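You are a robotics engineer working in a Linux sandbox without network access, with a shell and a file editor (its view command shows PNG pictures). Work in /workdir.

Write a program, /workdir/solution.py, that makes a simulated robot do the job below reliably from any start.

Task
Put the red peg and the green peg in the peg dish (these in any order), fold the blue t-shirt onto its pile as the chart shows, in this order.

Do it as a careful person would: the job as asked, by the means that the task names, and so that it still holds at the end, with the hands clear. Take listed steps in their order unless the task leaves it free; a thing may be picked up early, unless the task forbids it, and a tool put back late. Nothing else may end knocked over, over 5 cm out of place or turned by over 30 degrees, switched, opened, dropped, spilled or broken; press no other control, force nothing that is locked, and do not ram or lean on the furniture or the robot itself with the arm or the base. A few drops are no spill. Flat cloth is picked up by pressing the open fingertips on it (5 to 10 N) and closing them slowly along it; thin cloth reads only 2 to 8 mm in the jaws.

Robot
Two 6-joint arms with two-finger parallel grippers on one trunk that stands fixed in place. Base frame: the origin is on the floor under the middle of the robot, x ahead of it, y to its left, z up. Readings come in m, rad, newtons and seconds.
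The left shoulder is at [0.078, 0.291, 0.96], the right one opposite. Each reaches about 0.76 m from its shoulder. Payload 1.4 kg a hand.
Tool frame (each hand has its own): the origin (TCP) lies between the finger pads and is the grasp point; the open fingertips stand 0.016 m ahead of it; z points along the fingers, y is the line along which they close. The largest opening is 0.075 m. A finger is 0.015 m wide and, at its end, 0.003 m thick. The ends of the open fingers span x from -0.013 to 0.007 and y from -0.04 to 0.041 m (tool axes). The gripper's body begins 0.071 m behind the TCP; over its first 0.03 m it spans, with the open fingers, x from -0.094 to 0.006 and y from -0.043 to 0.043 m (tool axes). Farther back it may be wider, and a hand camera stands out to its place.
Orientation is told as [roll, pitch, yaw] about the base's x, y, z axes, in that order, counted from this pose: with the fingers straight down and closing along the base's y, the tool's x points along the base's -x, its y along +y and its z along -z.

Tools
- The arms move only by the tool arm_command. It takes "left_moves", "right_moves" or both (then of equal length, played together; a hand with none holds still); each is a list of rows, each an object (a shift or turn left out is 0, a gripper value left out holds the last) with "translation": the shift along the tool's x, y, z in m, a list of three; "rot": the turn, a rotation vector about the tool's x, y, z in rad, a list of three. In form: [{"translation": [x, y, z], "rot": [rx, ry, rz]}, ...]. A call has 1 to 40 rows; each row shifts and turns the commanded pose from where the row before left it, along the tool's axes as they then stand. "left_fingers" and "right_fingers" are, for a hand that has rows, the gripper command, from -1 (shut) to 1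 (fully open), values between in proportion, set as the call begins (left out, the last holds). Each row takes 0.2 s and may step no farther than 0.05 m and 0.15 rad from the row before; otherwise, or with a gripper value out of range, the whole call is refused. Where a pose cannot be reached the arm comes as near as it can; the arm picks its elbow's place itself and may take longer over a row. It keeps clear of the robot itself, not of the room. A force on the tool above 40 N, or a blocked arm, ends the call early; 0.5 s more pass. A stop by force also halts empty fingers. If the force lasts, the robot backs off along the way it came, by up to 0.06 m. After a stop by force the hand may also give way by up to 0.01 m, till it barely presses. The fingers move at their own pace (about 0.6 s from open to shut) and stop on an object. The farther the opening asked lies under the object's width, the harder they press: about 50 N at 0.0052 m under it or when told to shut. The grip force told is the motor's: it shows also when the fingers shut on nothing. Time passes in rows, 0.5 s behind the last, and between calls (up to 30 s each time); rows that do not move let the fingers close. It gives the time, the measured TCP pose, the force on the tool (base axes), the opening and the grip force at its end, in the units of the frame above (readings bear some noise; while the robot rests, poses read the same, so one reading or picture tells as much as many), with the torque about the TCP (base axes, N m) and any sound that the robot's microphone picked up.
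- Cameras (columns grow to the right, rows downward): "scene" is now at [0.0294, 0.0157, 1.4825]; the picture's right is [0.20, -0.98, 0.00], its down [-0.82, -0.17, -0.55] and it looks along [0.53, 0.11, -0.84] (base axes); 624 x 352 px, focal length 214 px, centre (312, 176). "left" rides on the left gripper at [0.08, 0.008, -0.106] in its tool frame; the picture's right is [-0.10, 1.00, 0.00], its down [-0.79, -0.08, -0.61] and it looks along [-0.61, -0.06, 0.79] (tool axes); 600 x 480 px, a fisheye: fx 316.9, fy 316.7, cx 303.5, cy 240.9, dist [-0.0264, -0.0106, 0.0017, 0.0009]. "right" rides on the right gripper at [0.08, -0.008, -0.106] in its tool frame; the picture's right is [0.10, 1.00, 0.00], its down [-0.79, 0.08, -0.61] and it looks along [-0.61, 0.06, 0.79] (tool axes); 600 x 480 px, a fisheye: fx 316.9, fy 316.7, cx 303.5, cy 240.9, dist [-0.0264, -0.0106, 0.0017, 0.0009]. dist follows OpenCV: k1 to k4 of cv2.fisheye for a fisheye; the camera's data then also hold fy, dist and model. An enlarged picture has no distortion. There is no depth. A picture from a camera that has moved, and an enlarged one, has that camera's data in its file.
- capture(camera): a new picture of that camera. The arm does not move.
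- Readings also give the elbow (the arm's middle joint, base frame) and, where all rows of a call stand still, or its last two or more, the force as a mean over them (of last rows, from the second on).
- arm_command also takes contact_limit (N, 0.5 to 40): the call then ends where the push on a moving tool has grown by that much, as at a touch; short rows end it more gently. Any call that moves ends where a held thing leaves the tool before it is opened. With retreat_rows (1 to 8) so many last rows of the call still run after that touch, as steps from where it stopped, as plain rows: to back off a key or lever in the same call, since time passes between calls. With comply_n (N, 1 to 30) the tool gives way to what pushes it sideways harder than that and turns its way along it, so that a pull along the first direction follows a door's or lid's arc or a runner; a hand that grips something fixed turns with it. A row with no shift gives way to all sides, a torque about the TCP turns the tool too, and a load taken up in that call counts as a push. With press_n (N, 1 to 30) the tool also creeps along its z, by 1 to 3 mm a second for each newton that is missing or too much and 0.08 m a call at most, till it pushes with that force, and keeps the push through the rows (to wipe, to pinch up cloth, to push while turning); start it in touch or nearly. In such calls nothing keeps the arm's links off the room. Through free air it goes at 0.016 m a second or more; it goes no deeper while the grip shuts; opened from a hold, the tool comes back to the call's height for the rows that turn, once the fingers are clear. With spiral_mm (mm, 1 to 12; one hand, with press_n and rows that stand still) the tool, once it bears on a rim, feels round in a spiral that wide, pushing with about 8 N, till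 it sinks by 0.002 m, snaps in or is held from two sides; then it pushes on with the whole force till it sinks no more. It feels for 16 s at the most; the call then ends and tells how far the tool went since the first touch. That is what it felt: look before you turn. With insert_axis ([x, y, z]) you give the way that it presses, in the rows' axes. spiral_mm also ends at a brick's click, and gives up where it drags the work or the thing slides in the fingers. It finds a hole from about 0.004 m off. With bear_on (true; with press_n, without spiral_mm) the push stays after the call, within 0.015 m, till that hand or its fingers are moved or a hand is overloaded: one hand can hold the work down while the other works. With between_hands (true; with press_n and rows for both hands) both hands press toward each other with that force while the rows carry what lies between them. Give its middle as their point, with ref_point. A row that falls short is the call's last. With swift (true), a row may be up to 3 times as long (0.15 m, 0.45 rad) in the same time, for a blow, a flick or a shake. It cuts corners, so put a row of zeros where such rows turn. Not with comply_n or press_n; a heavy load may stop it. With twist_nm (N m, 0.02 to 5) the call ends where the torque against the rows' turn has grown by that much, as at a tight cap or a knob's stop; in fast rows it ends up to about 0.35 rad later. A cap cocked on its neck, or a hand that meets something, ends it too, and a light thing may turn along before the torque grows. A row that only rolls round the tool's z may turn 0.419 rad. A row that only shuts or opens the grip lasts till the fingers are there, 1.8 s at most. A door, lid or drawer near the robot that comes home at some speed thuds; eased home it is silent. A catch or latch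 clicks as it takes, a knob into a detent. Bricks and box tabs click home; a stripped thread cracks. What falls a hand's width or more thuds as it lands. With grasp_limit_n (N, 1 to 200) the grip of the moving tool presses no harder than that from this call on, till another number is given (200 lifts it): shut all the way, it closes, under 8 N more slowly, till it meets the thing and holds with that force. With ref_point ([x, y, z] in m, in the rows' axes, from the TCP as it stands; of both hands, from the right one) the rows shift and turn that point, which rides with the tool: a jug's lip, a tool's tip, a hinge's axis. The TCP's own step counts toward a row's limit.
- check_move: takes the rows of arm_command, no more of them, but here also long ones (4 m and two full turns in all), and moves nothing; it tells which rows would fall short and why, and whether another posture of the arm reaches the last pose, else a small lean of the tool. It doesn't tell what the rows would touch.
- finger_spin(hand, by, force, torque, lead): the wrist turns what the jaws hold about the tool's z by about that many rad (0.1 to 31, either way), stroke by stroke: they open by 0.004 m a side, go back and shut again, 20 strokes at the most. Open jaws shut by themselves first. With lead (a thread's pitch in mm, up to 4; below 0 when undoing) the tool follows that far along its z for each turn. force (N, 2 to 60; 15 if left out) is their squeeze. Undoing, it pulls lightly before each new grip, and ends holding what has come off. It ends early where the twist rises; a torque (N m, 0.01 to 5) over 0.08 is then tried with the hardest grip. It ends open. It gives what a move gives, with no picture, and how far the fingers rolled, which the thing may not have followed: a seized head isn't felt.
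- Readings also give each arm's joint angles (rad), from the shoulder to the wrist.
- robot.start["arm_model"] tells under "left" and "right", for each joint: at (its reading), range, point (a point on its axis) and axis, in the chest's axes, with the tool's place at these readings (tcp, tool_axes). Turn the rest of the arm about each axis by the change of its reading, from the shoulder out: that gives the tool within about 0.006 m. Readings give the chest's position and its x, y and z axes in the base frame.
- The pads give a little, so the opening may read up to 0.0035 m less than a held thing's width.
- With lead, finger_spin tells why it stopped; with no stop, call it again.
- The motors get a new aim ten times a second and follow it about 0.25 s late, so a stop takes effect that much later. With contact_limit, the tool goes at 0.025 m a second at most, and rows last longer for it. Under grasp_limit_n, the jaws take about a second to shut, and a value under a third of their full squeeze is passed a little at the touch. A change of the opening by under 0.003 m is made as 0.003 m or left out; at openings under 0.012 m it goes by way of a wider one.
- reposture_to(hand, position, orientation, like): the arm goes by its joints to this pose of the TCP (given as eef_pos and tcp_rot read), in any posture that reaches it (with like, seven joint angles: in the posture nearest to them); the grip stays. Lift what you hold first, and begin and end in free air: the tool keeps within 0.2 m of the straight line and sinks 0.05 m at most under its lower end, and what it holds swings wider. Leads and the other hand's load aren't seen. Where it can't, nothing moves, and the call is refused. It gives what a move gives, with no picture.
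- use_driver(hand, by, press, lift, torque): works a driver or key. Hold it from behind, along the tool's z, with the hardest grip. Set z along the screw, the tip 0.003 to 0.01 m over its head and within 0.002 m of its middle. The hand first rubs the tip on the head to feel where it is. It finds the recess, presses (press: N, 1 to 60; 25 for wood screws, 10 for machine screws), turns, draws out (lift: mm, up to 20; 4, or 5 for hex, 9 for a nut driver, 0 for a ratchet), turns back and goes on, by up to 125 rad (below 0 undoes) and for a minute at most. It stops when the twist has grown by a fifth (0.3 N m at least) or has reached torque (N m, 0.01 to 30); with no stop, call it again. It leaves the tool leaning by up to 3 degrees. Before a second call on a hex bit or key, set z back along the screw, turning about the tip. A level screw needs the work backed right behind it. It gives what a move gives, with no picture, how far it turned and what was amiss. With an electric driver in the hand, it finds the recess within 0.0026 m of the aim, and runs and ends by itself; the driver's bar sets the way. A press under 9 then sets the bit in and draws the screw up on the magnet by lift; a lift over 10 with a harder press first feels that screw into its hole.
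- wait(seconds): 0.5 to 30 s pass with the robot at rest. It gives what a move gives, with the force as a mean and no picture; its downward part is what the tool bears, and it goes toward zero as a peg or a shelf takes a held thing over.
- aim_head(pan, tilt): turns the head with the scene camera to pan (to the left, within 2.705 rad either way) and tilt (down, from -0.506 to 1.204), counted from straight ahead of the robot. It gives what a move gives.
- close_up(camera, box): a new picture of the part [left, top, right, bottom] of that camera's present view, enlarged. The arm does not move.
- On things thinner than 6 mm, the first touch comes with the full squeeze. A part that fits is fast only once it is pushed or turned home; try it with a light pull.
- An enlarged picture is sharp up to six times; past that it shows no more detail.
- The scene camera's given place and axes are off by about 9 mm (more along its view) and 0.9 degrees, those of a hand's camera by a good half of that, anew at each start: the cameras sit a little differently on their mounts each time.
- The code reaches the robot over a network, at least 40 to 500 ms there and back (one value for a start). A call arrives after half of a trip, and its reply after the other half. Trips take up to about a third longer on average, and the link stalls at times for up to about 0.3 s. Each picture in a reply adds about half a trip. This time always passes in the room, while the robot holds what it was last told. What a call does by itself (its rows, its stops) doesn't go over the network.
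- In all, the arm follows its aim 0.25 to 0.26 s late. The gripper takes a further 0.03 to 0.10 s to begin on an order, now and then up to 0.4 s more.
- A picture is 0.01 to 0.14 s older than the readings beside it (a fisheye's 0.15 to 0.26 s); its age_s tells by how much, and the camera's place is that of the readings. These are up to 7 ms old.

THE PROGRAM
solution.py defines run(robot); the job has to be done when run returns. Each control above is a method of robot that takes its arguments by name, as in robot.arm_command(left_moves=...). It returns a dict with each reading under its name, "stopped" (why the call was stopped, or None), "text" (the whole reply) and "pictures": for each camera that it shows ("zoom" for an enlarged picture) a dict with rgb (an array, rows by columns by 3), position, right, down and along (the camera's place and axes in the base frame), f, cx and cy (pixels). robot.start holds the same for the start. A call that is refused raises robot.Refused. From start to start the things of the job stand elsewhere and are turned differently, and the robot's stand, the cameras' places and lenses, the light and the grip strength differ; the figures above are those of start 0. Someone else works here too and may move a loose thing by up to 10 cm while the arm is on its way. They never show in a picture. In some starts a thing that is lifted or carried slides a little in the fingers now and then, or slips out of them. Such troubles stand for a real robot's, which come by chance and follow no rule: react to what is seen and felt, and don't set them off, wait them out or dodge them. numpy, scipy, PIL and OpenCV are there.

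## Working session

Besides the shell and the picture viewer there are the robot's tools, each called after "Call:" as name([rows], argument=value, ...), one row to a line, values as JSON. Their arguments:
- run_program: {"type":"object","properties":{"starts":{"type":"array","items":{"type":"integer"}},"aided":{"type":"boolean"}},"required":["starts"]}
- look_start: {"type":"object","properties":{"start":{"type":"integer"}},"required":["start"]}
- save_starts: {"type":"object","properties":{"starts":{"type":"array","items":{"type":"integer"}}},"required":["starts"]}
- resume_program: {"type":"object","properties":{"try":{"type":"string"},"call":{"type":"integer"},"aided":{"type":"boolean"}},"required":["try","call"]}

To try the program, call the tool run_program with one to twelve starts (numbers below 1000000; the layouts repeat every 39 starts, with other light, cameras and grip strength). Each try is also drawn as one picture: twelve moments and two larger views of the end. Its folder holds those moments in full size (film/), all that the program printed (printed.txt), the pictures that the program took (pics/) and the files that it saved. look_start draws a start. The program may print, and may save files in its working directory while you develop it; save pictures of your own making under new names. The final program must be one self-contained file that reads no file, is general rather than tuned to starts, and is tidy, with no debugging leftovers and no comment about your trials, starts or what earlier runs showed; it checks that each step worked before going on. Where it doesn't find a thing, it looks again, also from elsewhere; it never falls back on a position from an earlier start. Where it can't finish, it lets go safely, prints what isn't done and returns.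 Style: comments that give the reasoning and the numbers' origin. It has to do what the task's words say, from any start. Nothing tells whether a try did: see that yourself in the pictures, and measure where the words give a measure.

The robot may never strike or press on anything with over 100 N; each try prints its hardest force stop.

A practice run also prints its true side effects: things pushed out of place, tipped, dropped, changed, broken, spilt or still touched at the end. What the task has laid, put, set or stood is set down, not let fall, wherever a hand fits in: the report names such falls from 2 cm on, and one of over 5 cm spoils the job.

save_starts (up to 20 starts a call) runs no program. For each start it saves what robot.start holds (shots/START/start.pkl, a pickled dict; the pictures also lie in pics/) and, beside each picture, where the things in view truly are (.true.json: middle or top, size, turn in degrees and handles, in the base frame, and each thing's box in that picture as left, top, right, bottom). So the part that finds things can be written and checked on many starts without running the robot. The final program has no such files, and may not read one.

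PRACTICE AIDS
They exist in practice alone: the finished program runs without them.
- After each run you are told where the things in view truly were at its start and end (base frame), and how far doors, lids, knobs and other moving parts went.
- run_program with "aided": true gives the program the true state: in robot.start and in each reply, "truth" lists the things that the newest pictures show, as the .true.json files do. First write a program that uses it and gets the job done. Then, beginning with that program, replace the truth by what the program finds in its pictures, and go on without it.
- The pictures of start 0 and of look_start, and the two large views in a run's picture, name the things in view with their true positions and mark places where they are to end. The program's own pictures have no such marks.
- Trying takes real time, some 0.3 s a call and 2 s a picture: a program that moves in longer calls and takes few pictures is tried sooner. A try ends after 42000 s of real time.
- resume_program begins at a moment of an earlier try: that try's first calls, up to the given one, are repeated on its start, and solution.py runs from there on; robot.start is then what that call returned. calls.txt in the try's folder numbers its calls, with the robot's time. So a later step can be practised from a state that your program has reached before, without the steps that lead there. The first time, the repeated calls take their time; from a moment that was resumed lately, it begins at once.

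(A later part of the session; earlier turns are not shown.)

```bash
cd /workdir; cat p/h_spread.py
```

```text
# ---------------------------------------------------------------- spreading the shirt
# The outline of half the shirt as it lies flat: distance from the middle line, height above the hem.
PATTERN = np.array([[0.04, 0], [0.148, 0], [0.15, 0.245], [0.19, 0.23], [0.245, 0.305], [0.137, 0.378], [0.052, 0.423]])
HALF_BODY, SHIRT_LENGTH = PATTERN[2, 0], PATTERN[-1, 1]
LONGEST = 0.52                                  # the shirt's diagonal: it hangs no lower than this
FOLDED_WIDTH, FOLDED_LENGTH = 0.18, 0.22        # as the chart and the pile have them
FOLD = FOLDED_WIDTH / 2 + 0.007                 # of the near side; this leaves the far side more to fold in
PATIENCE = 470.0                                # robot's time after which it gives up, s; two or three fresh starts
TOLERANCE = 0.025                               # by the task, for the size and for the edges on the pile


class Stage:
    """The place on the table where the shirt is worked on, lying sideways, with the pile and the dish.

    "out" runs across the shirt, away from the robot, and "along" to the left.
    """

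    def __init__(self, body, table):
        self.body, self.table = body, table
        self.pile = find_pile(body, table)
        self.dish = Box(body, 'dish', dish_map, DISH_SIZE, DISH_RIM, *rectangle(table.dish)[::2])
        x, y, turn = (a.ravel() for a in np.meshgrid(
            np.arange(0.25, 0.6, 0.01), np.arange(-0.36, 0.36, 0.015), np.arange(-1.0, 0.55, 0.1)))
        middle = np.stack([x, y], -1)

        def spots(outs, alongs):
            return placed(np.array(list(itertools.product(outs, alongs))), middle, turn)

        covered = spots([-0.1, 0, 0.1, 0.2, 0.25], np.linspace(-0.23, 0.23, 5))
        cost = (beyond(0.025 - sample(distance_to(table.chart), covered)).max(1)
                + 3 * beyond(0.005 - sample(table.depth, covered)).max(1)
                + 2 * beyond(0.27 - spots([-0.11], [-0.18, 0.18])[..., 0]).max(1) + 0.05 * turn ** 2)
        for hand in BOTH:
            corners = np.hstack([spots([0.137], [0.197 * SIDE[hand]]), spots([0.18], [0.14 * SIDE[hand]])])
            cost += 6 * beyond(length(corners - WAIST[hand, :2]) - 0.48).max(1) ** 2
        best = np.argmin(cost)
        self.middle, self.out, self.along = middle[best], heading(turn[best]), across(heading(turn[best]))
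        self.near = max(-0.1, 0.04 - sample(table.depth, self.middle))     # loose cloth slides off an edge
        self.hem_hand = None                # on whose side the hem lay when the shirt was last turned over
        note('stage', self.middle, turn[best], 'cost', cost[best])  #dev

    def at(self, out, along=0.0):
        """A place on the stage, as the hands reckon it."""
        offset = (self.body.offset(LEFT) + self.body.offset(RIGHT)) / 2
        return self.middle + offset + out * self.out + along * self.along

    def shirt(self, height=0.003):
        """Map of the shirt, from a picture of the stage or else of the whole table."""
        for region in (self.middle + np.array([[-0.2, -0.38], [0.36, 0.38], [-0.2, 0.38], [0.36, -0.38]]), None):
            self.view = self.body.scene(region)
            allowed = ~grown(self.pile.cover, 0.012) & ~self.table.chart & (self.table.depth > -0.06)
            if found := parts(cloth_map(self.view, TABLE + height) & allowed & (length(MAP_POINTS) < 0.95), 0.006):
                tell(self.body, 'seen')  #dev
                return found[0]
        raise Trouble('the shirt is not in sight')

    def free(self, *things):
        """Map of the distance to the chart, some other things, and the table's edge."""
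        return np.minimum(distance_to(np.any([self.table.chart, *things], 0)), self.table.depth + 0.03)

    def clear(self):
        """Slide the pile and the dish out of the 0.26 m to either side that the shirt takes."""
        for box, side, other in ((self.pile, -1, self.dish), (self.dish, 1, self.pile)):
            def gap(middle, angle):
                return np.min(side * (placed(CORNERS * box.size, middle, angle) - self.middle) @ self.along, -1)

            def cost(middle, angle):
                return (beyond(0.285 - gap(middle, angle)) + 0.2 * box.from_home(middle, angle)
                        + beyond(0.05 - sample(self.table.depth, middle)) + beyond(0.32 - middle[..., 0]))

            if gap(box.middle, box.angle) < 0.25:
                if box is self.pile:
                    box.drag(cost)
                else:
                    box.push(cost, self.free(other.map, self.shirt()))

    def restore(self):
        for box, other in ((self.pile, self.dish), (self.dish, self.pile)):
            box.push(lambda middle, angle: beyond(box.from_home(middle, angle) - 0.012), self.free(other.map))


class Lie:
    """How the shirt lies, by the outline of its far side: its hem's middle, and its ways across and up."""

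    def __init__(self, cloth, stage):
        start = MAP_POINTS[cloth].mean(0) + 0.08 * stage.out, bearing(stage.out)
        edge = along_border(PATTERN, 0.016) - [0.1, 0.2]
        # Shoulder and armpit tell best how it lies; the hem's corner or the cuff may be tucked under.
        upper, inner = edge[(edge[:, 0] < 0.11) & (edge[:, 1] > -0.1)], edge[edge[:, 0] < 0.08]
        fits = [fit_shape(cloth, upper * [1, -SIDE[hand]], *start, 0.12, 0.4) for hand in BOTH]
        self.hem_hand = int(np.argmin([fit[0] - 0.002 * (hand == stage.hem_hand) for hand, fit in enumerate(fits)]))
        rough, middle, angle = fits[self.hem_hand]
        whole = fit_shape(cloth, inner * [1, -SIDE[self.hem_hand]], middle, angle, 0.012, 0.12)
        # A smooth side fits within 0.005 m, and any other outline within some 0.012 m.
        self.smooth = whole[0] < 0.0085
        middle, angle = whole[1:] if self.smooth else (middle, angle)
        self.cloth, self.out = cloth, heading(angle)
        self.up = -SIDE[self.hem_hand] * across(self.out)
        self.origin = middle - 0.1 * self.out - 0.2 * self.up
        self.sideways = (self.smooth or rough < 0.0095) and area(cloth) > 0.06
        hem = along_border(np.array([[-0.1, 1], [0.1, 1], [0.1, -1], [-0.1, -1]]) * [1, HALF_BODY], 0.016)
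        self.hem_far = not self.sideways and area(cloth) > 0.09 and fit_shape(cloth, hem, *start, 0.12, 0.6)[0] < 0.0105
        point, inward, straight = straight_side(cloth, -self.out)
        self.fold, self.inward = point, -inward
        folds = np.array([(self.at(0, up) - point) @ self.inward for up in (0.0, SHIRT_LENGTH)])
        self.shoulder = folds[1]
        # Of the back nothing but blue shows, and of the front 0.0014 square metres of print or more.
        blue, light = stage.view.on_level(TABLE + 0.003, stage.view.blue, stage.view.light)
        self.face_up = area(grown(cloth, -0.02) & ~blue & (light > np.median(light[cloth]) - 0.1)) > 0.0002
        # Smooth, it is 0.39 m long on the line of the far fold; a shorter one is tucked under or twisted.
        self.sideways &= np.sum(sample(cloth.astype(float), self.at(0.082, np.arange(-0.1, 0.5, CELL)[:, None]))) * CELL > 0.355
        self.flat = (self.sideways and self.smooth and area(cloth) > 0.085 and straight > 0.22
                     and np.all((folds > [FOLD - TOLERANCE, FOLD - 0.014]) & (folds < FOLD + 0.028)))
        self.neat = self.flat and not self.face_up
        note('lie: misfit', rough, whole[0], 'sideways' if self.sideways else 'hem far' if self.hem_far else 'mess', 'area', area(cloth), 'hem', self.hem_hand, 'turn', np.degrees(angle), 'straight', straight, 'chord', np.sum(sample(cloth.astype(float), self.at(0.082, np.arange(-0.1, 0.5, CELL)[:, None]))) * CELL, 'UP' if self.face_up else 'DOWN', 'folds', folds, 'neat', self.flat)  #dev

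    def at(self, out, up):
        return self.origin + out * self.out + up * self.up


def hanging(body, stage):
    """How far the shirt hangs down, at 100 places from beside the left hand to beside the right one."""
    view, tips = body.scene(), np.array([body.tip(hand) for hand in BOTH])
    line = np.linspace(tips[0] + at_height(0.06 * stage.along, 0.0), tips[1] - at_height(0.06 * stage.along, 0.0), 100)
    drops = np.arange(0.03, tips[0, 2] - TABLE + 0.03, 0.004)
    pixels = view.pixels(line - drops[:, None, None] * UP)
    columns, rows = np.moveaxis(np.clip(pixels, 0, np.array(view.blue.shape[::-1]) - 1).astype(int), -1, 0)
    shown = sample(grown(stage.pile.cover, 0.02).astype(float), view.cast(pixels, TABLE)) == 0
    lowest = np.max((view.blue[rows, columns] & shown) * drops[:, None], 0)
    note('hung', np.sort(lowest)[-3], 'median', np.median(lowest), 'profile', lowest[2::5], 'spread', length(tips[0] - tips[-1])); look(body, 'hung')  #dev
    return lowest


def draw_taut(body, middle, way, height):
    """Lift the shirt by both hands and part them till it is taut. Returns how far apart they are."""
    lift(body, abreast(middle, way, max(spread_of(body), 0.2)), height)
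    # Taut cloth holds the soft arms back by about half of a step.
    while (spread := spread_of(body)) < LONGEST - 0.03:
        carry(body, {hand: [at_height(place, TABLE + height)] for hand, place in abreast(middle, way, spread + 0.045).items()})
        note('spread', spread, 'gain', spread_of(body) - spread)  #dev
        if spread_of(body) < spread + 0.031:
            break
    return spread_of(body) - 0.015


def from_tip(stage, cloth, hands, direction=None):
    """The cloth's outline from the tip on that stands out the most in a direction, or else from the middle."""
    border, middle = outline(grown(grown(cloth, -0.007), 0.007)), MAP_POINTS[cloth].mean(0)
    reach = length(border[:, None] - WAIST[hands, :2])
    worth = (length(border - middle) if direction is None else (border - middle) @ unit(direction))
    worth -= 2 * (beyond(reach.min(1) - PINCH_REACH - 0.01) + beyond(0.02 - sample(stage.table.depth, border))
                  + beyond(0.27 - border[:, 0]))
    return np.roll(border, -np.argmax(ndimage.uniform_filter1d(worth, 5, mode='wrap')), 0)


def pick_at(cloth, tip):
    point = within(cloth, tip)
    return point, bearing(across(tip - point)), np.pi / 2


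def take_tip(body, stage, cloth, direction):
    """Pinch one tip of the lying shirt. Returns the hand that has it."""
    tip = from_tip(stage, cloth, BOTH, direction)[0]
    hand = int(np.argmin(length(tip - WAIST[:, :2])))
    pinch(body, cloth, {hand: pick_at(cloth, tip)})
    return hand


def trail(body, stage, holder, lowest):
    """Hang the shirt from one hand, and draw it out across the table till the hand is at some height."""
    way = SIDE[holder] * stage.along
    end = stage.at(stage.near + 0.12) + 0.25 * way
    lift(body, {holder: end - 0.44 * way}, LONGEST - 0.01)
    lay(body, {holder: end}, way, 0.46, 0.44, lowest)


def take_lowest(body, stage, holder):
    """Pinch with the other hand the tip that hangs lowest from one."""
    trail(body, stage, holder, 0.07)
    other, cloth = 1 - holder, stage.shirt()
    pinch(body, cloth, {other: pick_at(cloth, from_tip(stage, cloth, [other], SIDE[other] * stage.along)[0])})
    return other


def lay_doubled(body, stage, holder, spread):
    """Lay down the shirt that hangs by opposite corners, with its lowest tips out, and let go of one of them."""
    side, other = SIDE[holder], 1 - holder
    ends = abreast(stage.at(stage.near, side * min(0.15 - spread / 2, 0)), -stage.out, spread)
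    lay(body, ends, -stage.out, 0.285, np.clip(0.53 - ends[holder][0], 0.18, 0.285), 0.08)
    # The hand that keeps its grip leans out of the head's view of the cloth.
    carry(body, {other: [at_height(stage.at(stage.near + 0.03, -side * min(spread / 2, 0.17)), TABLE + 0.03)],
                 holder: [at_height(ends[holder], TABLE + 0.08)]}, wrists=[[np.r_[0, 0.6 * side * stage.along]]] * 2)
    withdraw(body, [other])


def take_neighbour(body, stage, holder):
    """Pinch the corner next to the held one, which is the farthest tip on that hand's side.

    Table shows on the line from a sleeve to the hem. Then the shoulder is taken instead, which
    lies 0.155 m farther round; by its sleeve the shirt would hang too long to be laid down.
    """
    side, other, cloth = SIDE[holder], 1 - holder, stage.shirt()
    border = from_tip(stage, cloth, [other], stage.out + 0.3 * side * stage.along)
    tip, way = border[0], unit(body.tip(holder)[:2] - border[0])
    beside = (tip + np.linspace(0.08, 0.15, 8)[:, None, None] * way
              + np.linspace(0.015, 0.035, 5)[:, None] * side * across(way))
    light = stage.view.on_level(TABLE, stage.view.light, points=beside)[0]
    bare = np.mean((sample(cloth.astype(float), beside) < 0.5) & (light > np.log(70)))
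    note('ROUND neighbour bare', bare, 'tip', tip)  #dev
    if bare > 0.25:
        border = border[::-int(side)]
        tip = border[np.argmax(length(border - tip) > 0.155)]
    pinch(body, cloth, {other: pick_at(cloth, tip)})
    return other


def take_far_end(body, stage, holder, spread):
    """Lay down sideways the shirt that hangs by one end, and pinch the other end of the holder's side."""
    side, other = SIDE[holder], 1 - holder
    way = heading(bearing(side * stage.along) + 0.15 * side)
    inward, end = side * across(way), stage.at(0.12, 0.23 * side)
    # Each stop is a distance from the end, one toward the robot, and a height. The nearer hand
    # comes down half way, since farther on it would be under the other arm.
    stops = {holder: [(0.4, 0, 0.44), (0.4, 0, 0.395), (0.375, 0, 0.355), (0.2, 0, 0.25), (0.02, 0, 0.07)]}
    stops[other] = [(back, spread, height) for back, _, height in stops[holder][:-1]] + [(0.17, 0.75 * spread, 0.03)]
    carry(body, {hand: [at_height(end - back * way + near * inward, TABLE + height) for back, near, height in stops[hand]]
                 for hand in BOTH}, speed=0.3)
    withdraw(body, [other])
    cloth = stage.shirt()
    tip = chord(cloth, body.tip(holder)[:2] - body.offset(holder) + 0.03 * inward, way)[0]
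    pinch(body, cloth, {other: (within(cloth, tip + 0.022 * way, 0.0), bearing(inward), np.pi / 2)})
    return other


def lay_toward(body, stage, ends, out, hung, hem_hand=None):
    """Lay the hanging shirt down toward the robot, till the hands are at {hand: place}, and let it go.

    A sleeve hangs up to 0.1 m lower than the body, curled toward the robot, and is brushed out over
    the table first, from as far out as the chart allows. The body is drawn 0.03 m, which smooths it.
    The hem's free corner curls too. It falls open when the hand at the hem is dipped well below the
    other, and stays so if that hand keeps the lower till the corner has touched down.
    """
    far = min(min((stage.at(0.305) - end) @ out, sample(distance_to(stage.table.chart), end + 0.25 * out) + 0.235)
              for end in ends.values())
    starts, laid, slopes = {hand: end + far * out for hand, end in ends.items()}, min(hung + 0.03, far - 0.025), np.zeros(2)
    if hem_hand is None:
        lift(body, starts, hung + 0.12)
    else:
        slopes, middle = np.where(BOTH == hem_hand, -0.05, 0.015), (starts[LEFT] + starts[RIGHT]) / 2
        carry(body, {hand: [at_height(middle + 0.91 * (start - middle) - 0.04 * out, TABLE + hung + 0.18 + 2.3 * slopes[hand]),
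                            at_height(start, TABLE + hung + 0.12 + slopes[hand])] for hand, start in starts.items()}, speed=0.25)
    look(body, 'hung2')  #dev
    lay(body, ends, -out, hung, laid, first=[(far - 0.01, hung + 0.08), (laid + 0.015, hung + 0.055)], slopes=slopes)
    look(body, 'laid')  #dev
    withdraw(body, BOTH)


def open_up(body, stage, newer):
    """Pass the shirt from corner to corner till it hangs by one of its sides, and lay it down.

    Both hands hold it, and the one with the older grip goes for the next corner. How the shirt
    hangs tells what they hold: by PATTERN, its median drop is under 0.22 m from a diagonal,
    which spans 0.38 m or more, 0.22 to 0.34 m from a side, and more from the hem, which is
    0.26 m wide between the pinches. From both cuffs it hangs with a level hem, and is laid down too.
    """
    stage.hem_hand = None
    for _ in range(4):
        spread = draw_taut(body, stage.at(0.16), -stage.out, 0.48)
        drops = hanging(body, stage)
        median, low, lower, deepest = np.percentile(drops, [50, 62, 85, 98])
        by_cuffs = spread > 0.42 and low > 0.26 and lower - low < 0.02
        diagonal = median < (0.235 if spread > 0.365 else 0.2) and not by_cuffs
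        note('ROUND', 'diagonal' if diagonal else 'end' if median > 0.3 and spread < 0.31 else 'side', 'newer', newer, 'deepest at', np.argsort(drops)[-8:].mean())  #dev
        if deepest < 0.21:
            break                       # a pinch has caught two parts of the shirt
        if diagonal:
            lay_doubled(body, stage, newer, spread)
            newer = take_neighbour(body, stage, newer)
        elif median > 0.3 and spread < 0.31:
            newer = take_far_end(body, stage, newer, spread)
        else:
            hem_hand = int(np.argsort(drops)[-8:].mean() < 50)          # the sleeve hangs lowest
            ends = abreast(stage.at(max(stage.near, -0.085)), -stage.out, spread)
            return lay_toward(body, stage, ends, stage.out, 0.26, hem_hand)
    put_down(body, stage)


def take_hem(body, stage, cloth):
    """Pinch both corners of a hem that lies on the far side."""
    pinch(body, cloth, {hand: pick_at(cloth, from_tip(stage, cloth, [hand], stage.out + SIDE[hand] * stage.along)[0])
                        for hand in BOTH})


def turn_over(body, stage, lie):
    """Lift the shirt by the line on which its far side is to be folded, and lay it down toward the robot.

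    That turns it over, with that side and its sleeve folded in on top, and what lay creased on the
    near side falls open.
    """
    # The ridge in the fingers falls outward by some 0.015 m when it is let go. Where the shirt lies
    # narrow its near side covers that line, so then it is only taken by its edge. Face down it needs
    # two turns anyway, and the first may as well do that.
    narrow = area(lie.cloth) < 0.078 or lie.shoulder < (0.045 if lie.face_up else FOLD - TOLERANCE)
    line = HALF_BODY - 0.025 if narrow else FOLD - 0.015
    stage.hem_hand = lie.hem_hand
    hem, shoulder = chord(lie.cloth, lie.at(line, 0.2), lie.up) + np.outer([0.032, -0.022], lie.up)
    side = (chord(lie.cloth, hem, lie.out)[1] - hem) @ lie.out
    hem += np.clip(side - (HALF_BODY - line), -0.02, 0.02) * lie.out
    pinch(body, lie.cloth, {lie.hem_hand: (hem, bearing(lie.out), 0.4), 1 - lie.hem_hand: (shoulder, bearing(lie.out), 0.4)},
          at_hem=lie.hem_hand)
    # The shoulders need the most reach later on, so it is laid as far toward the hem's side as
    # leaves the near hem corner within reach of the other hand.
    shifts = SIDE[lie.hem_hand] * np.linspace(-0.06, 0.03, 10)
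    corners = stage.at(-0.075, shifts[:, None] + 0.18 * SIDE[lie.hem_hand])
    shift = shifts[np.argmin(np.abs(length(corners - WAIST[1 - lie.hem_hand, :2]) - 0.56))]
    # The shoulders lie a little farther out, which leaves both hands room there when the hem comes up.
    out = heading(bearing(stage.out) + 0.07 * SIDE[lie.hem_hand])
    # It also lies as near to the robot as gives a hand 0.05 m between the far sleeve and the chart.
    room = sample(distance_to(stage.table.chart), stage.at(0.26, shift - 0.1 * SIDE[lie.hem_hand]))
    ends = abreast(stage.at(np.clip(room - 0.05, -0.027, 0) - 0.078, shift), -out, spread_of(body) + 0.012)
    lay_toward(body, stage, ends, out, min(HALF_BODY + line + 0.006, 0.26))


def put_down(body, stage):
    """Lay on the stage what the hands still hold up, and park them open."""
    held = [hand for hand in BOTH if holds(body, hand) and body.tip(hand)[2] > TABLE + 0.035]
    withdraw(body, [hand for hand in BOTH if hand not in held])
    with contextlib.suppress(Slip):
        if len(held) == 2:
            lay_toward(body, stage, abreast(stage.at(0.0), -stage.out, min(spread_of(body), 0.4)), stage.out, 0.26)
        elif held:
            trail(body, stage, held[0], 0.02)
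    withdraw(body, BOTH)


def spread_out(body, stage):
    """Shake the shirt out and turn it over till it lies face down with its near side folded in."""
    # Of a shirt that has been laid down the farthest tip is a free one; after a miss another is taken.
    directions = itertools.chain([None], itertools.cycle(stage.out + np.outer([0, 1, 0, -1], stage.along)))
    lie = None
    while body.reading['t'] < PATIENCE:
        try:
            if lie and lie.hem_far:
                take_hem(body, stage, lie.cloth)
                open_up(body, stage, RIGHT)
            else:
                tip = take_tip(body, stage, lie.cloth if lie else stage.shirt(), next(directions))
                open_up(body, stage, take_lowest(body, stage, tip))
            # Where four turns have not smoothed it, it has a twist that only a fresh start takes out.
            for turns in range(7):
                lie = Lie(stage.shirt(), stage)
                if turns and lie.neat:
                    return
                if not lie.sideways or turns >= (6 if lie.flat else 4):
                    break
                turn_over(body, stage, lie)
        except Slip as slip:
            note('SLIP', slip)  #dev
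            put_down(body, stage)
            lie = None
    raise Trouble('the shirt could not be spread out')
```

```bash
cd /workdir; cat p/g_cloth.py p/j_run.py
```

```text
# ---------------------------------------------------------------- handling cloth
PINCH_OPENING, PINCH_FORCE = 0.04, 6.0    # the ridge between the jaws is half the opening high
PINCH_TILT = 0.45                         # fingers that lean more slide over the cloth
PINCH_REACH = 0.565                       # from the waist, with that tilt
HOVER = 0.07                              # fingertips pass over any fold at this height
# Front and back together read 0.003 to 0.0045 m in the jaws. Less is only one of them, by which the
# shirt would hang open and come down twisted; more is an edge that is tucked under.
BOTH_PLIES, TUCKED = 0.003, 0.0045


def within(cloth, tip, least=0.022):
    """The point nearest to a tip of the cloth at which both fingertips are on it."""
    inner = MAP_POINTS[grown(cloth, -0.014)]
    gaps = length(inner - tip)
    return inner[np.argmin(np.where(gaps > least, gaps, 1))]


def chord(cloth, point, direction):
    """The first and the last place at which a line through a point lies on the cloth."""
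    line = point + np.arange(-0.5, 0.5, CELL / 2)[:, None] * direction
    line = line[sample(cloth.astype(float), line) > 0.5]
    if not len(line):
        raise Slip('the shirt does not lie as it should')
    return line[[0, -1]]


def seen_shift(body, hand, cloth, point, level):
    """How far the cloth round a point lies, in a hand's view, from where a map has it."""
    view, guess = body.hand_view(hand), body.offset(hand)
    near = CELL * np.stack(np.mgrid[-32:33, -32:33], -1)
    around = point + guess + CELL * np.stack(np.mgrid[-50:51, -50:51], -1)
    shape = sample(cloth.astype(float), point + near)
    weight = np.exp(-(length(near) / 0.045) ** 2)
    blue = sample(cloth_map(view, level).astype(float), around)
    known = view.on_level(level, ~view.hidden, points=around)[0] & (sample(body.room.blocks['pile'][0], around - guess) > 0.02)
    misfit = sum(cv2.matchTemplate(a.astype(np.float32), b.astype(np.float32), cv2.TM_CCORR)
                 for a, b in ((known * blue, weight * (1 - shape)), (known * (1 - blue), weight * shape)))
    shifts = CELL * np.stack(np.mgrid[-18:19, -18:19], -1)
    misfit = misfit / weight.sum() + 20 * length(shifts) ** 2       # along a straight edge, stay
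    note('shift', guess + shifts.reshape(-1, 2)[np.argmin(misfit)], 'misfit', misfit.min())  #dev
    return guess + shifts.reshape(-1, 2)[np.argmin(misfit)]


def reaches(body, hand, point, closing, slack):
    """Whether a hand can pinch there; a grip that tilts too much or is hemmed in costs more than 2."""
    return np.any(grips(body.room, hand, at_height(point + body.offset(hand), TABLE), closing, slack, PINCH_TILT)[0] < 2)


def hover(body, picks, level, spin):
    """Bring the open hands over their picks. Returns the joints with which they would touch them."""
    options = [(np.zeros(1), q[None]) for q in body.joints()]
    for hand, (point, closing, slack) in picks.items():
        options[hand] = grips(body.room, hand, at_height(point + body.offset(hand), level - 0.003),
                              closing, slack, PINCH_TILT, spin)
    for wider in (0, 1.5 * MARGIN, 3 * MARGIN):
        if poses := best_pair(options, [HOVER * (hand in picks) for hand in BOTH], wider):
            with contextlib.suppress(Blocked):
                body.transit({hand: shifted(hand, poses[hand], HOVER * UP) for hand in picks}, opening=PINCH_OPENING)
                return poses
    raise Blocked('the cloth is out of reach')


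def pinch(body, cloth, picks, level=TABLE + 0.003, force=PINCH_FORCE, spin=0.0, at_hem=None):
    """Pinch the cloth up at {hand: (point of a map, direction of the jaws' travel, slack of that)}.

    On the way down each hand's camera tells where that hand has its point, which is added to
    its offsets. A hand that has not got both plies tries again farther in, and so does the hand
    at_hem if it has got more. Returns the points of the map that the hands have come to.
    """
    poses, places, offsets, inward = hover(body, picks, level, spin), {}, {}, {}
    for hand, (point, _, _) in picks.items():
        guess = body.offset(hand)
        body.offsets[hand].append(seen_shift(body, hand, cloth, point, level))
        # In some postures the hand stands askew, and one view alone is then up to 0.05 m off.
        trusted = 0.01 if len(body.offsets[hand]) > 4 else 0.04
        offsets[hand] = guess + np.clip(body.offsets[hand][-1] - guess, -trusted, trusted)
        tip, body.pinched[hand], _ = forward(hand, poses[hand])
        places[hand] = tip + at_height(offsets[hand] - guess, 0.0)
        inward[hand] = unit(np.sum(MAP_POINTS[cloth & (length(MAP_POINTS - point) < 0.06)] - point, 0))
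        note('hover', hand, point, 'closing', np.degrees(bearing(body.pinched[hand][:, 1])), 'tilt', np.arccos(-body.pinched[hand][2, 2]))  #dev
    for again in range(3):
        if again:
            body.fingers(places, PINCH_OPENING)
            body.lead({hand: [body.tip(hand) + 0.02 * UP] for hand in places})
        body.press(places, force)
        body.fingers(places, 0.0)
        peek(body, places); note('reads' if not again else 'REPINCH', body.opening(LEFT), body.opening(RIGHT))  #dev
        places = {hand: place + at_height(0.016 * inward[hand], 0.0) for hand, place in places.items()
                  if body.opening(hand) < BOTH_PLIES or hand == at_hem and body.opening(hand) > TUCKED}
        if not places:
            break
    check_hold(body, picks)
    return {hand: body.tip(hand)[:2] - offsets[hand] for hand in picks}


def holds(body, hand):
    """Shut jaws read nothing, and one fold of the shirt 0.002 m."""
    return 0.001 < body.opening(hand) < 0.025


def check_hold(body, hands):
    if not all(holds(body, hand) for hand in hands):
        raise Slip('the cloth is not in the fingers')


def finer(knots):
    """Four even steps from each row of a table to the next."""
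    steps = np.linspace(0, len(knots) - 1, 4 * len(knots) - 3)[1:]
    return np.stack([np.interp(steps, np.arange(len(knots)), column) for column in knots.T], -1)


def carry(body, stops, speed=0.35, wrists=None):
    """Lead the held cloth through {hand: points}; the hands tilt as their reach requires.

    Two hands swing round their middle. They turn with the line between them, unless wrists
    tells for each hand and stop its spin about the upright and the vector by which it leans, in rad.
    """
    hands = sorted(stops)
    knots = np.stack([np.vstack([body.tip(hand), stops[hand]]) for hand in hands], 1)
    middle, half = knots.mean(1), knots[:, 0] - knots.mean(1)
    values = np.c_[middle, length(half[:, :2]), np.unwrap(bearing(half)), half[:, 2]]
    steps = finer(values)
    half = at_height(steps[:, 3:4] * heading(steps[:, 4]), steps[:, 5])
    axes = {}
    for hand in hands:
        turns = np.c_[steps[:, 4] - values[0, 4], np.zeros((len(steps), 2))] if wrists is None else finer(np.vstack([np.zeros(3), wrists[hand]]))
        axes[hand] = np.array([leaned(turned(body.pinched[hand], turn[0]), turn[1:]) for turn in turns])
        body.pinched[hand] = turned(body.pinched[hand], turns[-1, 0])
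    body.lead({hand: steps[:, :3] + sign * half for hand, sign in zip(hands, (1, -1))},
              0.012 if wrists is None else 0.04, axes, speed=speed)
    check_hold(body, hands)


def withdraw(body, hands, wipes=None):
    """Open the fingers, draw them off the ridge along their own line, and park the hands.

    Or else they wipe across the ridge by a vector, so that the rear finger lays it flat.
    """
    hands = [hand for hand in hands if not body.parked(hand)]
    if not hands:
        return
    body.fingers(hands, 0.03)
    tracks = {hand: body.tip(hand) + (np.outer([0.01, 0.03, 0.055], unit(0.3 * UP - body.pose(hand)[1][:, 2])) if wipes is None else
                                      at_height(np.outer([0.3, 0.6, 0.9, 1, 1], wipes[hand]), [0, 0, 0, 0.01, 0.05]))
              for hand in hands}
    body.lead(tracks, 0.05, speed=0.2 if wipes is None else 0.14)
    peek(body, hands)  #dev
    body.park(hands)


def spread_of(body):
    return length(body.tip(LEFT) - body.tip(RIGHT))


def abreast(middle, way, spread):
    """Places of the two hands, some way apart, that go side by side along a way toward the robot."""
    return {hand: middle - SIDE[hand] * spread / 2 * across(way) for hand in BOTH}


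def lift(body, places, height):
    """Lift the shirt clear of the table, and bring the hands to {hand: place} at a height."""
    clear = max(TABLE + 0.18, *(body.tip(hand)[2] for hand in places))
    carry(body, {hand: [at_height(body.tip(hand), clear), at_height(place, TABLE + height)]
                 for hand, place in places.items()}, speed=0.4)


def lay(body, ends, way, hung, laid, lowest=0.018, first=(), slopes=(0.0, 0.0)):
    """Lay some length of the hanging shirt down while the hands go along a way to {hand: place}.

    The face that looks along the way goes down. The hands run ahead of the cloth at first, so
    that it leaves the table at 60 degrees and is drawn out flat. Each stop, also of those that
    come first, is a distance from the end and a height; all but the last two are higher by the slopes.
    """
    stops = [*first, (laid, hung + 0.01), (laid - 0.025, hung - 0.03), (0.23 * laid, hung - 0.49 * laid), (0.0, hung - 0.92 * laid)]
    carry(body, {hand: [at_height(end - back * way, TABLE + max(height, lowest) + slopes[hand] * (back > laid / 2)) for back, height in stops]
                 for hand, end in ends.items()}, speed=0.3)


# ---------------------------------------------------------------- the job
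def run(robot):
    body, stage, left_to_do = Body(robot), None, ['the pegs into the dish', 'the shirt onto its pile']
    try:
        table = Table(body)
        put_pegs(body, table)
        del left_to_do[0]
        stage = Stage(body, table)
        fold_shirt(body, stage)
        del left_to_do[0]
    except (Trouble, robot.Refused) as trouble:
        print(f'Not done: {" and ".join(left_to_do)}, since {trouble}.')
        note(_tb.format_exc())  #dev
    try:
        if stage:
            put_down(body, stage)
            stage.restore()
        body.park()
    except (Trouble, robot.Refused) as trouble:
        print(f'Not done: tidying up, since {trouble}.')
        note(_tb.format_exc())  #dev
    note('ALL DONE', left_to_do); slabs(body)  #dev
```

```bash
cd /workdir; cat p/i_fold.py
```

```text
# ---------------------------------------------------------------- folding the shirt
INSET = 0.017           # pinches lie this far inside an edge, so that both fingertips are on the cloth
BENDS = 0.048           # the bend at a fold and that under the fingers take up this much of a flap
HEM_SHORT = -0.006


def fold_over(body, ways, thickness, lean, turning):
    """Carry what the hands hold over an arc, by {hand: vector}, onto cloth of some thickness.

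    The ridge in the fingers stays upright while the flap turns over, so the edge ends curled back.
    To keep that curl plain and open, the fingers lean back, and the turning hands take on the
    mirror image of their grips.
    """
    arc = np.array([[0.08, 0, 0.4], [0.24, 0, 0.8], [0.5, 0, 1], [0.77, 0.3, 0.9], [0.96, 0.7, 0.45], [1, 1, 0]])
    stops = {hand: at_height(body.tip(hand)[:2] + arc[:, :1] * way,
                             TABLE + 0.005 + arc[:, 1:] @ [thickness, np.clip(0.35 * length(way), 0.04, 0.11)])
             for hand, way in ways.items()}
    spins = [2 * wrap(bearing(ways[hand]) - bearing(body.pinched[hand][:, 1]), np.pi) * (hand in turning) for hand in BOTH]
    carry(body, stops, 0.2, [np.c_[np.minimum(np.arange(1, 7) / 4.6, 1) * spin, np.outer(lean * arc[:, 0], unit(ways[LEFT]))]
                             for spin in np.clip(spins, -1.3, 1.3)])
    look(body, 'folded'); peek(body, BOTH)  #dev


def fold_far_side(body, stage):
    """Fold the far side in by its hem corner and its sleeve, as far out on that as the hand reaches."""
    lie = Lie(stage.shirt(), stage)
    if not lie.neat:
        raise Slip('the shirt does not lie flat')
    sleeve_hand = 1 - lie.hem_hand
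    corner = chord(lie.cloth, lie.at(0.12, 0.2), lie.up)[0] + 0.028 * lie.up
    corner = chord(lie.cloth, corner, lie.out)[1] - INSET * lie.out
    spots = [lie.at(out, up) for out, up in np.linspace([0.245, 0.305], [0.18, 0.32], 8)]
    spots = [within(lie.cloth, spot, 0.02 * (k == 0)) for k, spot in enumerate(spots)]
    picks = [(spot, bearing(lie.out) + 0.6 * SIDE[sleeve_hand], 0.5) for spot in spots]
    sleeve = next((pick for pick in picks if reaches(body, sleeve_hand, *pick)), picks[-1])
    points = pinch(body, lie.cloth, {lie.hem_hand: (corner, bearing(lie.out), 0.4), sleeve_hand: sleeve})
    # Soft folds bulge, most at the shoulder, so they are made tight. A flap of less than 0.078 m springs open,
    # and a wider near side calls for a wider far one, to keep the collar in the middle.
    widths = {lie.hem_hand: np.clip((corner - lie.fold) @ lie.inward + INSET - 0.078, 0.158, 0.172),
              sleeve_hand: FOLDED_WIDTH - 0.02 + np.clip(0.6 * (lie.shoulder - FOLD), -0.008, 0.012)}
    note('far fold: widths', widths, 'points', {hand: (point - lie.fold) @ lie.inward for hand, point in points.items()})  #dev
    fold_over(body, {hand: (BENDS - 2 * ((point - lie.fold) @ lie.inward - widths[hand])) * lie.inward
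                     for hand, point in points.items()}, 0.018, 0.85, BOTH)
    withdraw(body, BOTH)
    return lie


def lower_corners(cloth, up, inset=INSET):
    """Picks at the two corners of the end opposite to up, the one nearer to the robot first,
    each with the side on which it lies; then the way up, the width and the length."""
    middle, up, wide, long = box_of(cloth, up)
    aside = across(up) * np.sign(across(up) @ middle)
    sides = chord(cloth, middle - (long / 2 - 0.035) * up, aside)
    sides += np.outer([1, -1], aside) * np.clip((length(sides[1] - sides[0]) - 0.14) / 2, 0.01, inset)      # two hands need 0.14 m
    corners = [chord(cloth, side, up)[0] + inset * up for side in sides]
    note('box', middle, np.degrees(bearing(up)), 'size', wide, long, 'fill', area(cloth) / wide / long, 'widths', np.array([length(np.diff(chord(cloth, middle + a * long * up, aside), axis=0))[0] for a in (-0.42, -0.2, 0, 0.2, 0.38)]))  #dev
    return corners, np.sign(across(up) @ aside) * np.array([-1, 1]), middle, up, wide, long


def fold_hem_up(body, stage, lie):
    """Fold the hem of the strip up to the shoulders; the hand that has to reach across takes the near corner."""
    cloth = stage.shirt(0.008)
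    corners, sides, middle, up, wide, long = lower_corners(cloth, lie.up)
    if abs(wide - FOLDED_WIDTH) > TOLERANCE or abs(long - SHIRT_LENGTH) > 2 * TOLERANCE:
        raise Slip('the sides are not folded in neatly')
    hands = (1 - lie.hem_hand, lie.hem_hand)
    points = pinch(body, cloth, {hand: (corner, bearing(up) - 0.6 * side, 0.4) for hand, corner, side in zip(hands, corners, sides)},
                   TABLE + 0.006)
    fold_over(body, {hand: (2 * (middle - points[hand]) @ up - HEM_SHORT - BENDS) * up + 0.004 * side * across(up)
                     for hand, side in zip(hands, sides)}, 0.022, 0.0, [lie.hem_hand])
    withdraw(body, BOTH, [0.06 * up] * 2)
    return up


def folded(stage, up):
    """Map, middle and way to the collar of the folded shirt, if it has the chart's size."""
    cloth = stage.shirt(0.012)
    middle, up, wide, long = box_of(cloth, up)
    note('package', middle, np.degrees(bearing(up)), 'size', wide, long, 'fill', area(cloth) / wide / long)  #dev
    # The head also sees the near side of the layers, which adds some 0.008 m.
    if np.max(np.abs(np.array([wide - FOLDED_WIDTH, long - FOLDED_LENGTH]) - 0.008)) > TOLERANCE:
        raise Slip('the shirt is not folded to size')
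    return cloth, middle, up


def turn_round(body, stage, up):
    """Slide the folded shirt round till its collar points at the robot and both hands reach its fold.

    It goes to the left as far as it can, up to 0.11 m, which leaves room for the pile beside it.
    """
    goals = stage.middle + np.stack(np.mgrid[-0.1:0.1:0.005, -0.2:0.2:0.005], -1).reshape(-1, 2)
    tips = placed(np.array([[0.1, 0.07], [0.1, -0.07]]), goals, np.full(len(goals), bearing(stage.out)))
    goal = goals[np.argmin(0.2 * length(goals - [0.39, 0.11]) + beyond(0.1 - sample(stage.table.depth, goals))
                           + beyond(0.165 - sample(distance_to(stage.table.chart), goals))
                           + beyond(length(tips - WAIST[:, :2]) - PINCH_REACH).sum(-1))]
    for _ in range(2):
        _, middle, up = folded(stage, up)
        if length(middle - goal) < 0.025 and up @ stage.out < -0.985:
            return
        draw(body, (middle, bearing(-up)), (goal, bearing(stage.out)), TABLE + 0.008, 8.0)
        up = -stage.out


def fetch_pile(stage, package):
    """Draw the pile to where both hands reach over it, as near to its own place as can be.

    Nearer to the robot than 0.39 m, no hand would get behind it to push it back.
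    """
    pile, free = stage.pile, np.minimum(distance_to(package | stage.dish.map), stage.table.depth + 0.04)

    def cost(middle, angle):
        gap = sample(free, placed(pile.border[::4], middle, angle)).min(-1)
        tips = placed(np.outer(SIDE, [0, 0.075]) + [0.09, 0], middle, angle)
        return (0.05 * pile.from_home(middle, angle) + 0.3 * beyond(np.abs(wrap(angle - bearing(stage.out))) - 0.2)
                + 2 * beyond(0.04 - gap) + 2 * beyond(0.39 - middle[..., 0])
                + 0.6 * beyond(length(tips - WAIST[:, :2]) - PINCH_REACH).sum(-1)
                + beyond(0.13 - sample(distance_to(stage.table.chart), tips)).sum(-1))

    pile.beside = package
    pile.locate()
    pile.drag(cost)
    pile.beside = np.zeros(MAP_SHAPE, bool)


def put_on_pile(body, stage):
    """Hang the folded shirt up by its fold and lay it on the pile from the collar on, which turns it over."""
    pile, cloth = stage.pile, folded(stage, -stage.out)[0]
    fetch_pile(stage, cloth)
    corners, sides, middle, up, _, long = lower_corners(cloth, -stage.out, 0.015)
    # The outer fingers come down beside the fold, so that the jaws take all its layers.
    points = pinch(body, cloth, {hand: (corners[np.argmin(sides * SIDE[hand])] - 0.012 * up, bearing(up), 0.12)
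                                 for hand in BOTH}, TABLE + 0.012, 8.0, spin=0.8)
    collar, hung = heading(pile.angle), long - 0.02
    note('hung', hung, 'spread', spread_of(body), 'points', points); look(body, 'pinched')  #dev
    # Each stop is a way toward the collar, a height, and the lean of the fingers. The collar comes
    # down just beyond the pile and is drawn up onto it, so that it cannot roll under.
    rise = np.array([[0.008, TABLE + 0.06, 0.1], [0.04, TABLE + 0.16, 0.3], [0.07, PILE_TOP + hung + 0.04, 0.5]])
    fall = np.array([[0.245, hung + 0.04, 0.6], [0.245, hung - 0.025, 0.6], [0.19, hung - 0.055, 0.6],
                     [0.125, 0.1, 0.7], [0.075, 0.05, 0.8], [0.035, 0.02, 0.8], [0.0, 0.012, 0.8]])
    stops = {}
    for hand, point in points.items():
        aside = (middle - point) @ across(up) + 0.005 * SIDE[hand]          # parting the hands keeps the fold taut
        end = pile.middle + body.offset(hand) + aside * across(collar) - (long / 2 - 0.014) * collar
        stops[hand] = np.vstack([at_height(body.tip(hand)[:2] + rise[:, :1] * up - 0.004 * SIDE[hand] * across(up), rise[:, 1]),
                                 at_height(end + fall[:, :1] * collar, PILE_TOP + fall[:, 1])])
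    wrists = np.vstack([np.c_[np.zeros(len(rise)), rise[:, 2:] * up],
                        np.c_[np.full(len(fall), wrap(pile.angle - bearing(-up))), -fall[:, 2:] * collar]])
    with body.room.touching('pile'):
        # In two moves, between which it stops swinging.
        carry(body, {hand: stop[:4] for hand, stop in stops.items()}, 0.22, [wrists[:4]] * 2)
        body.pinched = [leaned(axes, wrists[3, 1:]) for axes in body.pinched]
        look(body, 'package'); peek(body, BOTH)  #dev
        carry(body, {hand: stop[4:] for hand, stop in stops.items()}, 0.2, [wrists[4:] - wrists[3]] * 2)
        look(body, 'package'); note('ends', stops[LEFT][-1], stops[RIGHT][-1])  #dev
        withdraw(body, BOTH)
    pile.top = PILE_TOP + 0.025
    body.room.put('pile', pile.map, pile.top)
    slabs(body); on_pile(body, pile)  #dev


def on_pile(body, pile):
    """Whether the shirt lies on the pile with its print up, the same way round, and within its edges."""
    view = body.scene(pile.middle + 0.19 * heading(np.arange(8) * np.pi / 4))
    tell(body, 'ONPILE')  #dev
    cloth = cloth_map(view, PILE_TOP) & grown(pile.map, 0.08)
    middle, up, wide, long = box_of(cloth, heading(pile.angle))
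    suns = [(sun - pile.middle, wrap(angle - pile.angle)) for sun, angle in find_prints(view, pile.top)]
    note('on pile: pile', pile.middle, np.degrees(pile.angle), 'box', middle - pile.middle, np.degrees(wrap(bearing(up) - pile.angle)), wide, long, 'fill', area(cloth) / wide / long, 'suns', suns)  #dev
    return True


def with_retry(step, body, stage, *more):
    """Each step first checks how the shirt lies, so one that slipped can simply be begun again."""
    for last in (False, True):
        try:
            return step(body, stage, *more)
        except Slip as slip:
            note('SLIP', slip)  #dev
            put_down(body, stage)
            if last:
                raise


def fold_shirt(body, stage):
    while body.reading['t'] < PATIENCE:
        stage.clear()
        spread_out(body, stage)
        with contextlib.suppress(Slip):
            lie = with_retry(fold_far_side, body, stage)
            up = with_retry(fold_hem_up, body, stage, lie)
            turn_round(body, stage, up)
            return with_retry(put_on_pile, body, stage)
    raise Trouble('the shirt is not folded')
```

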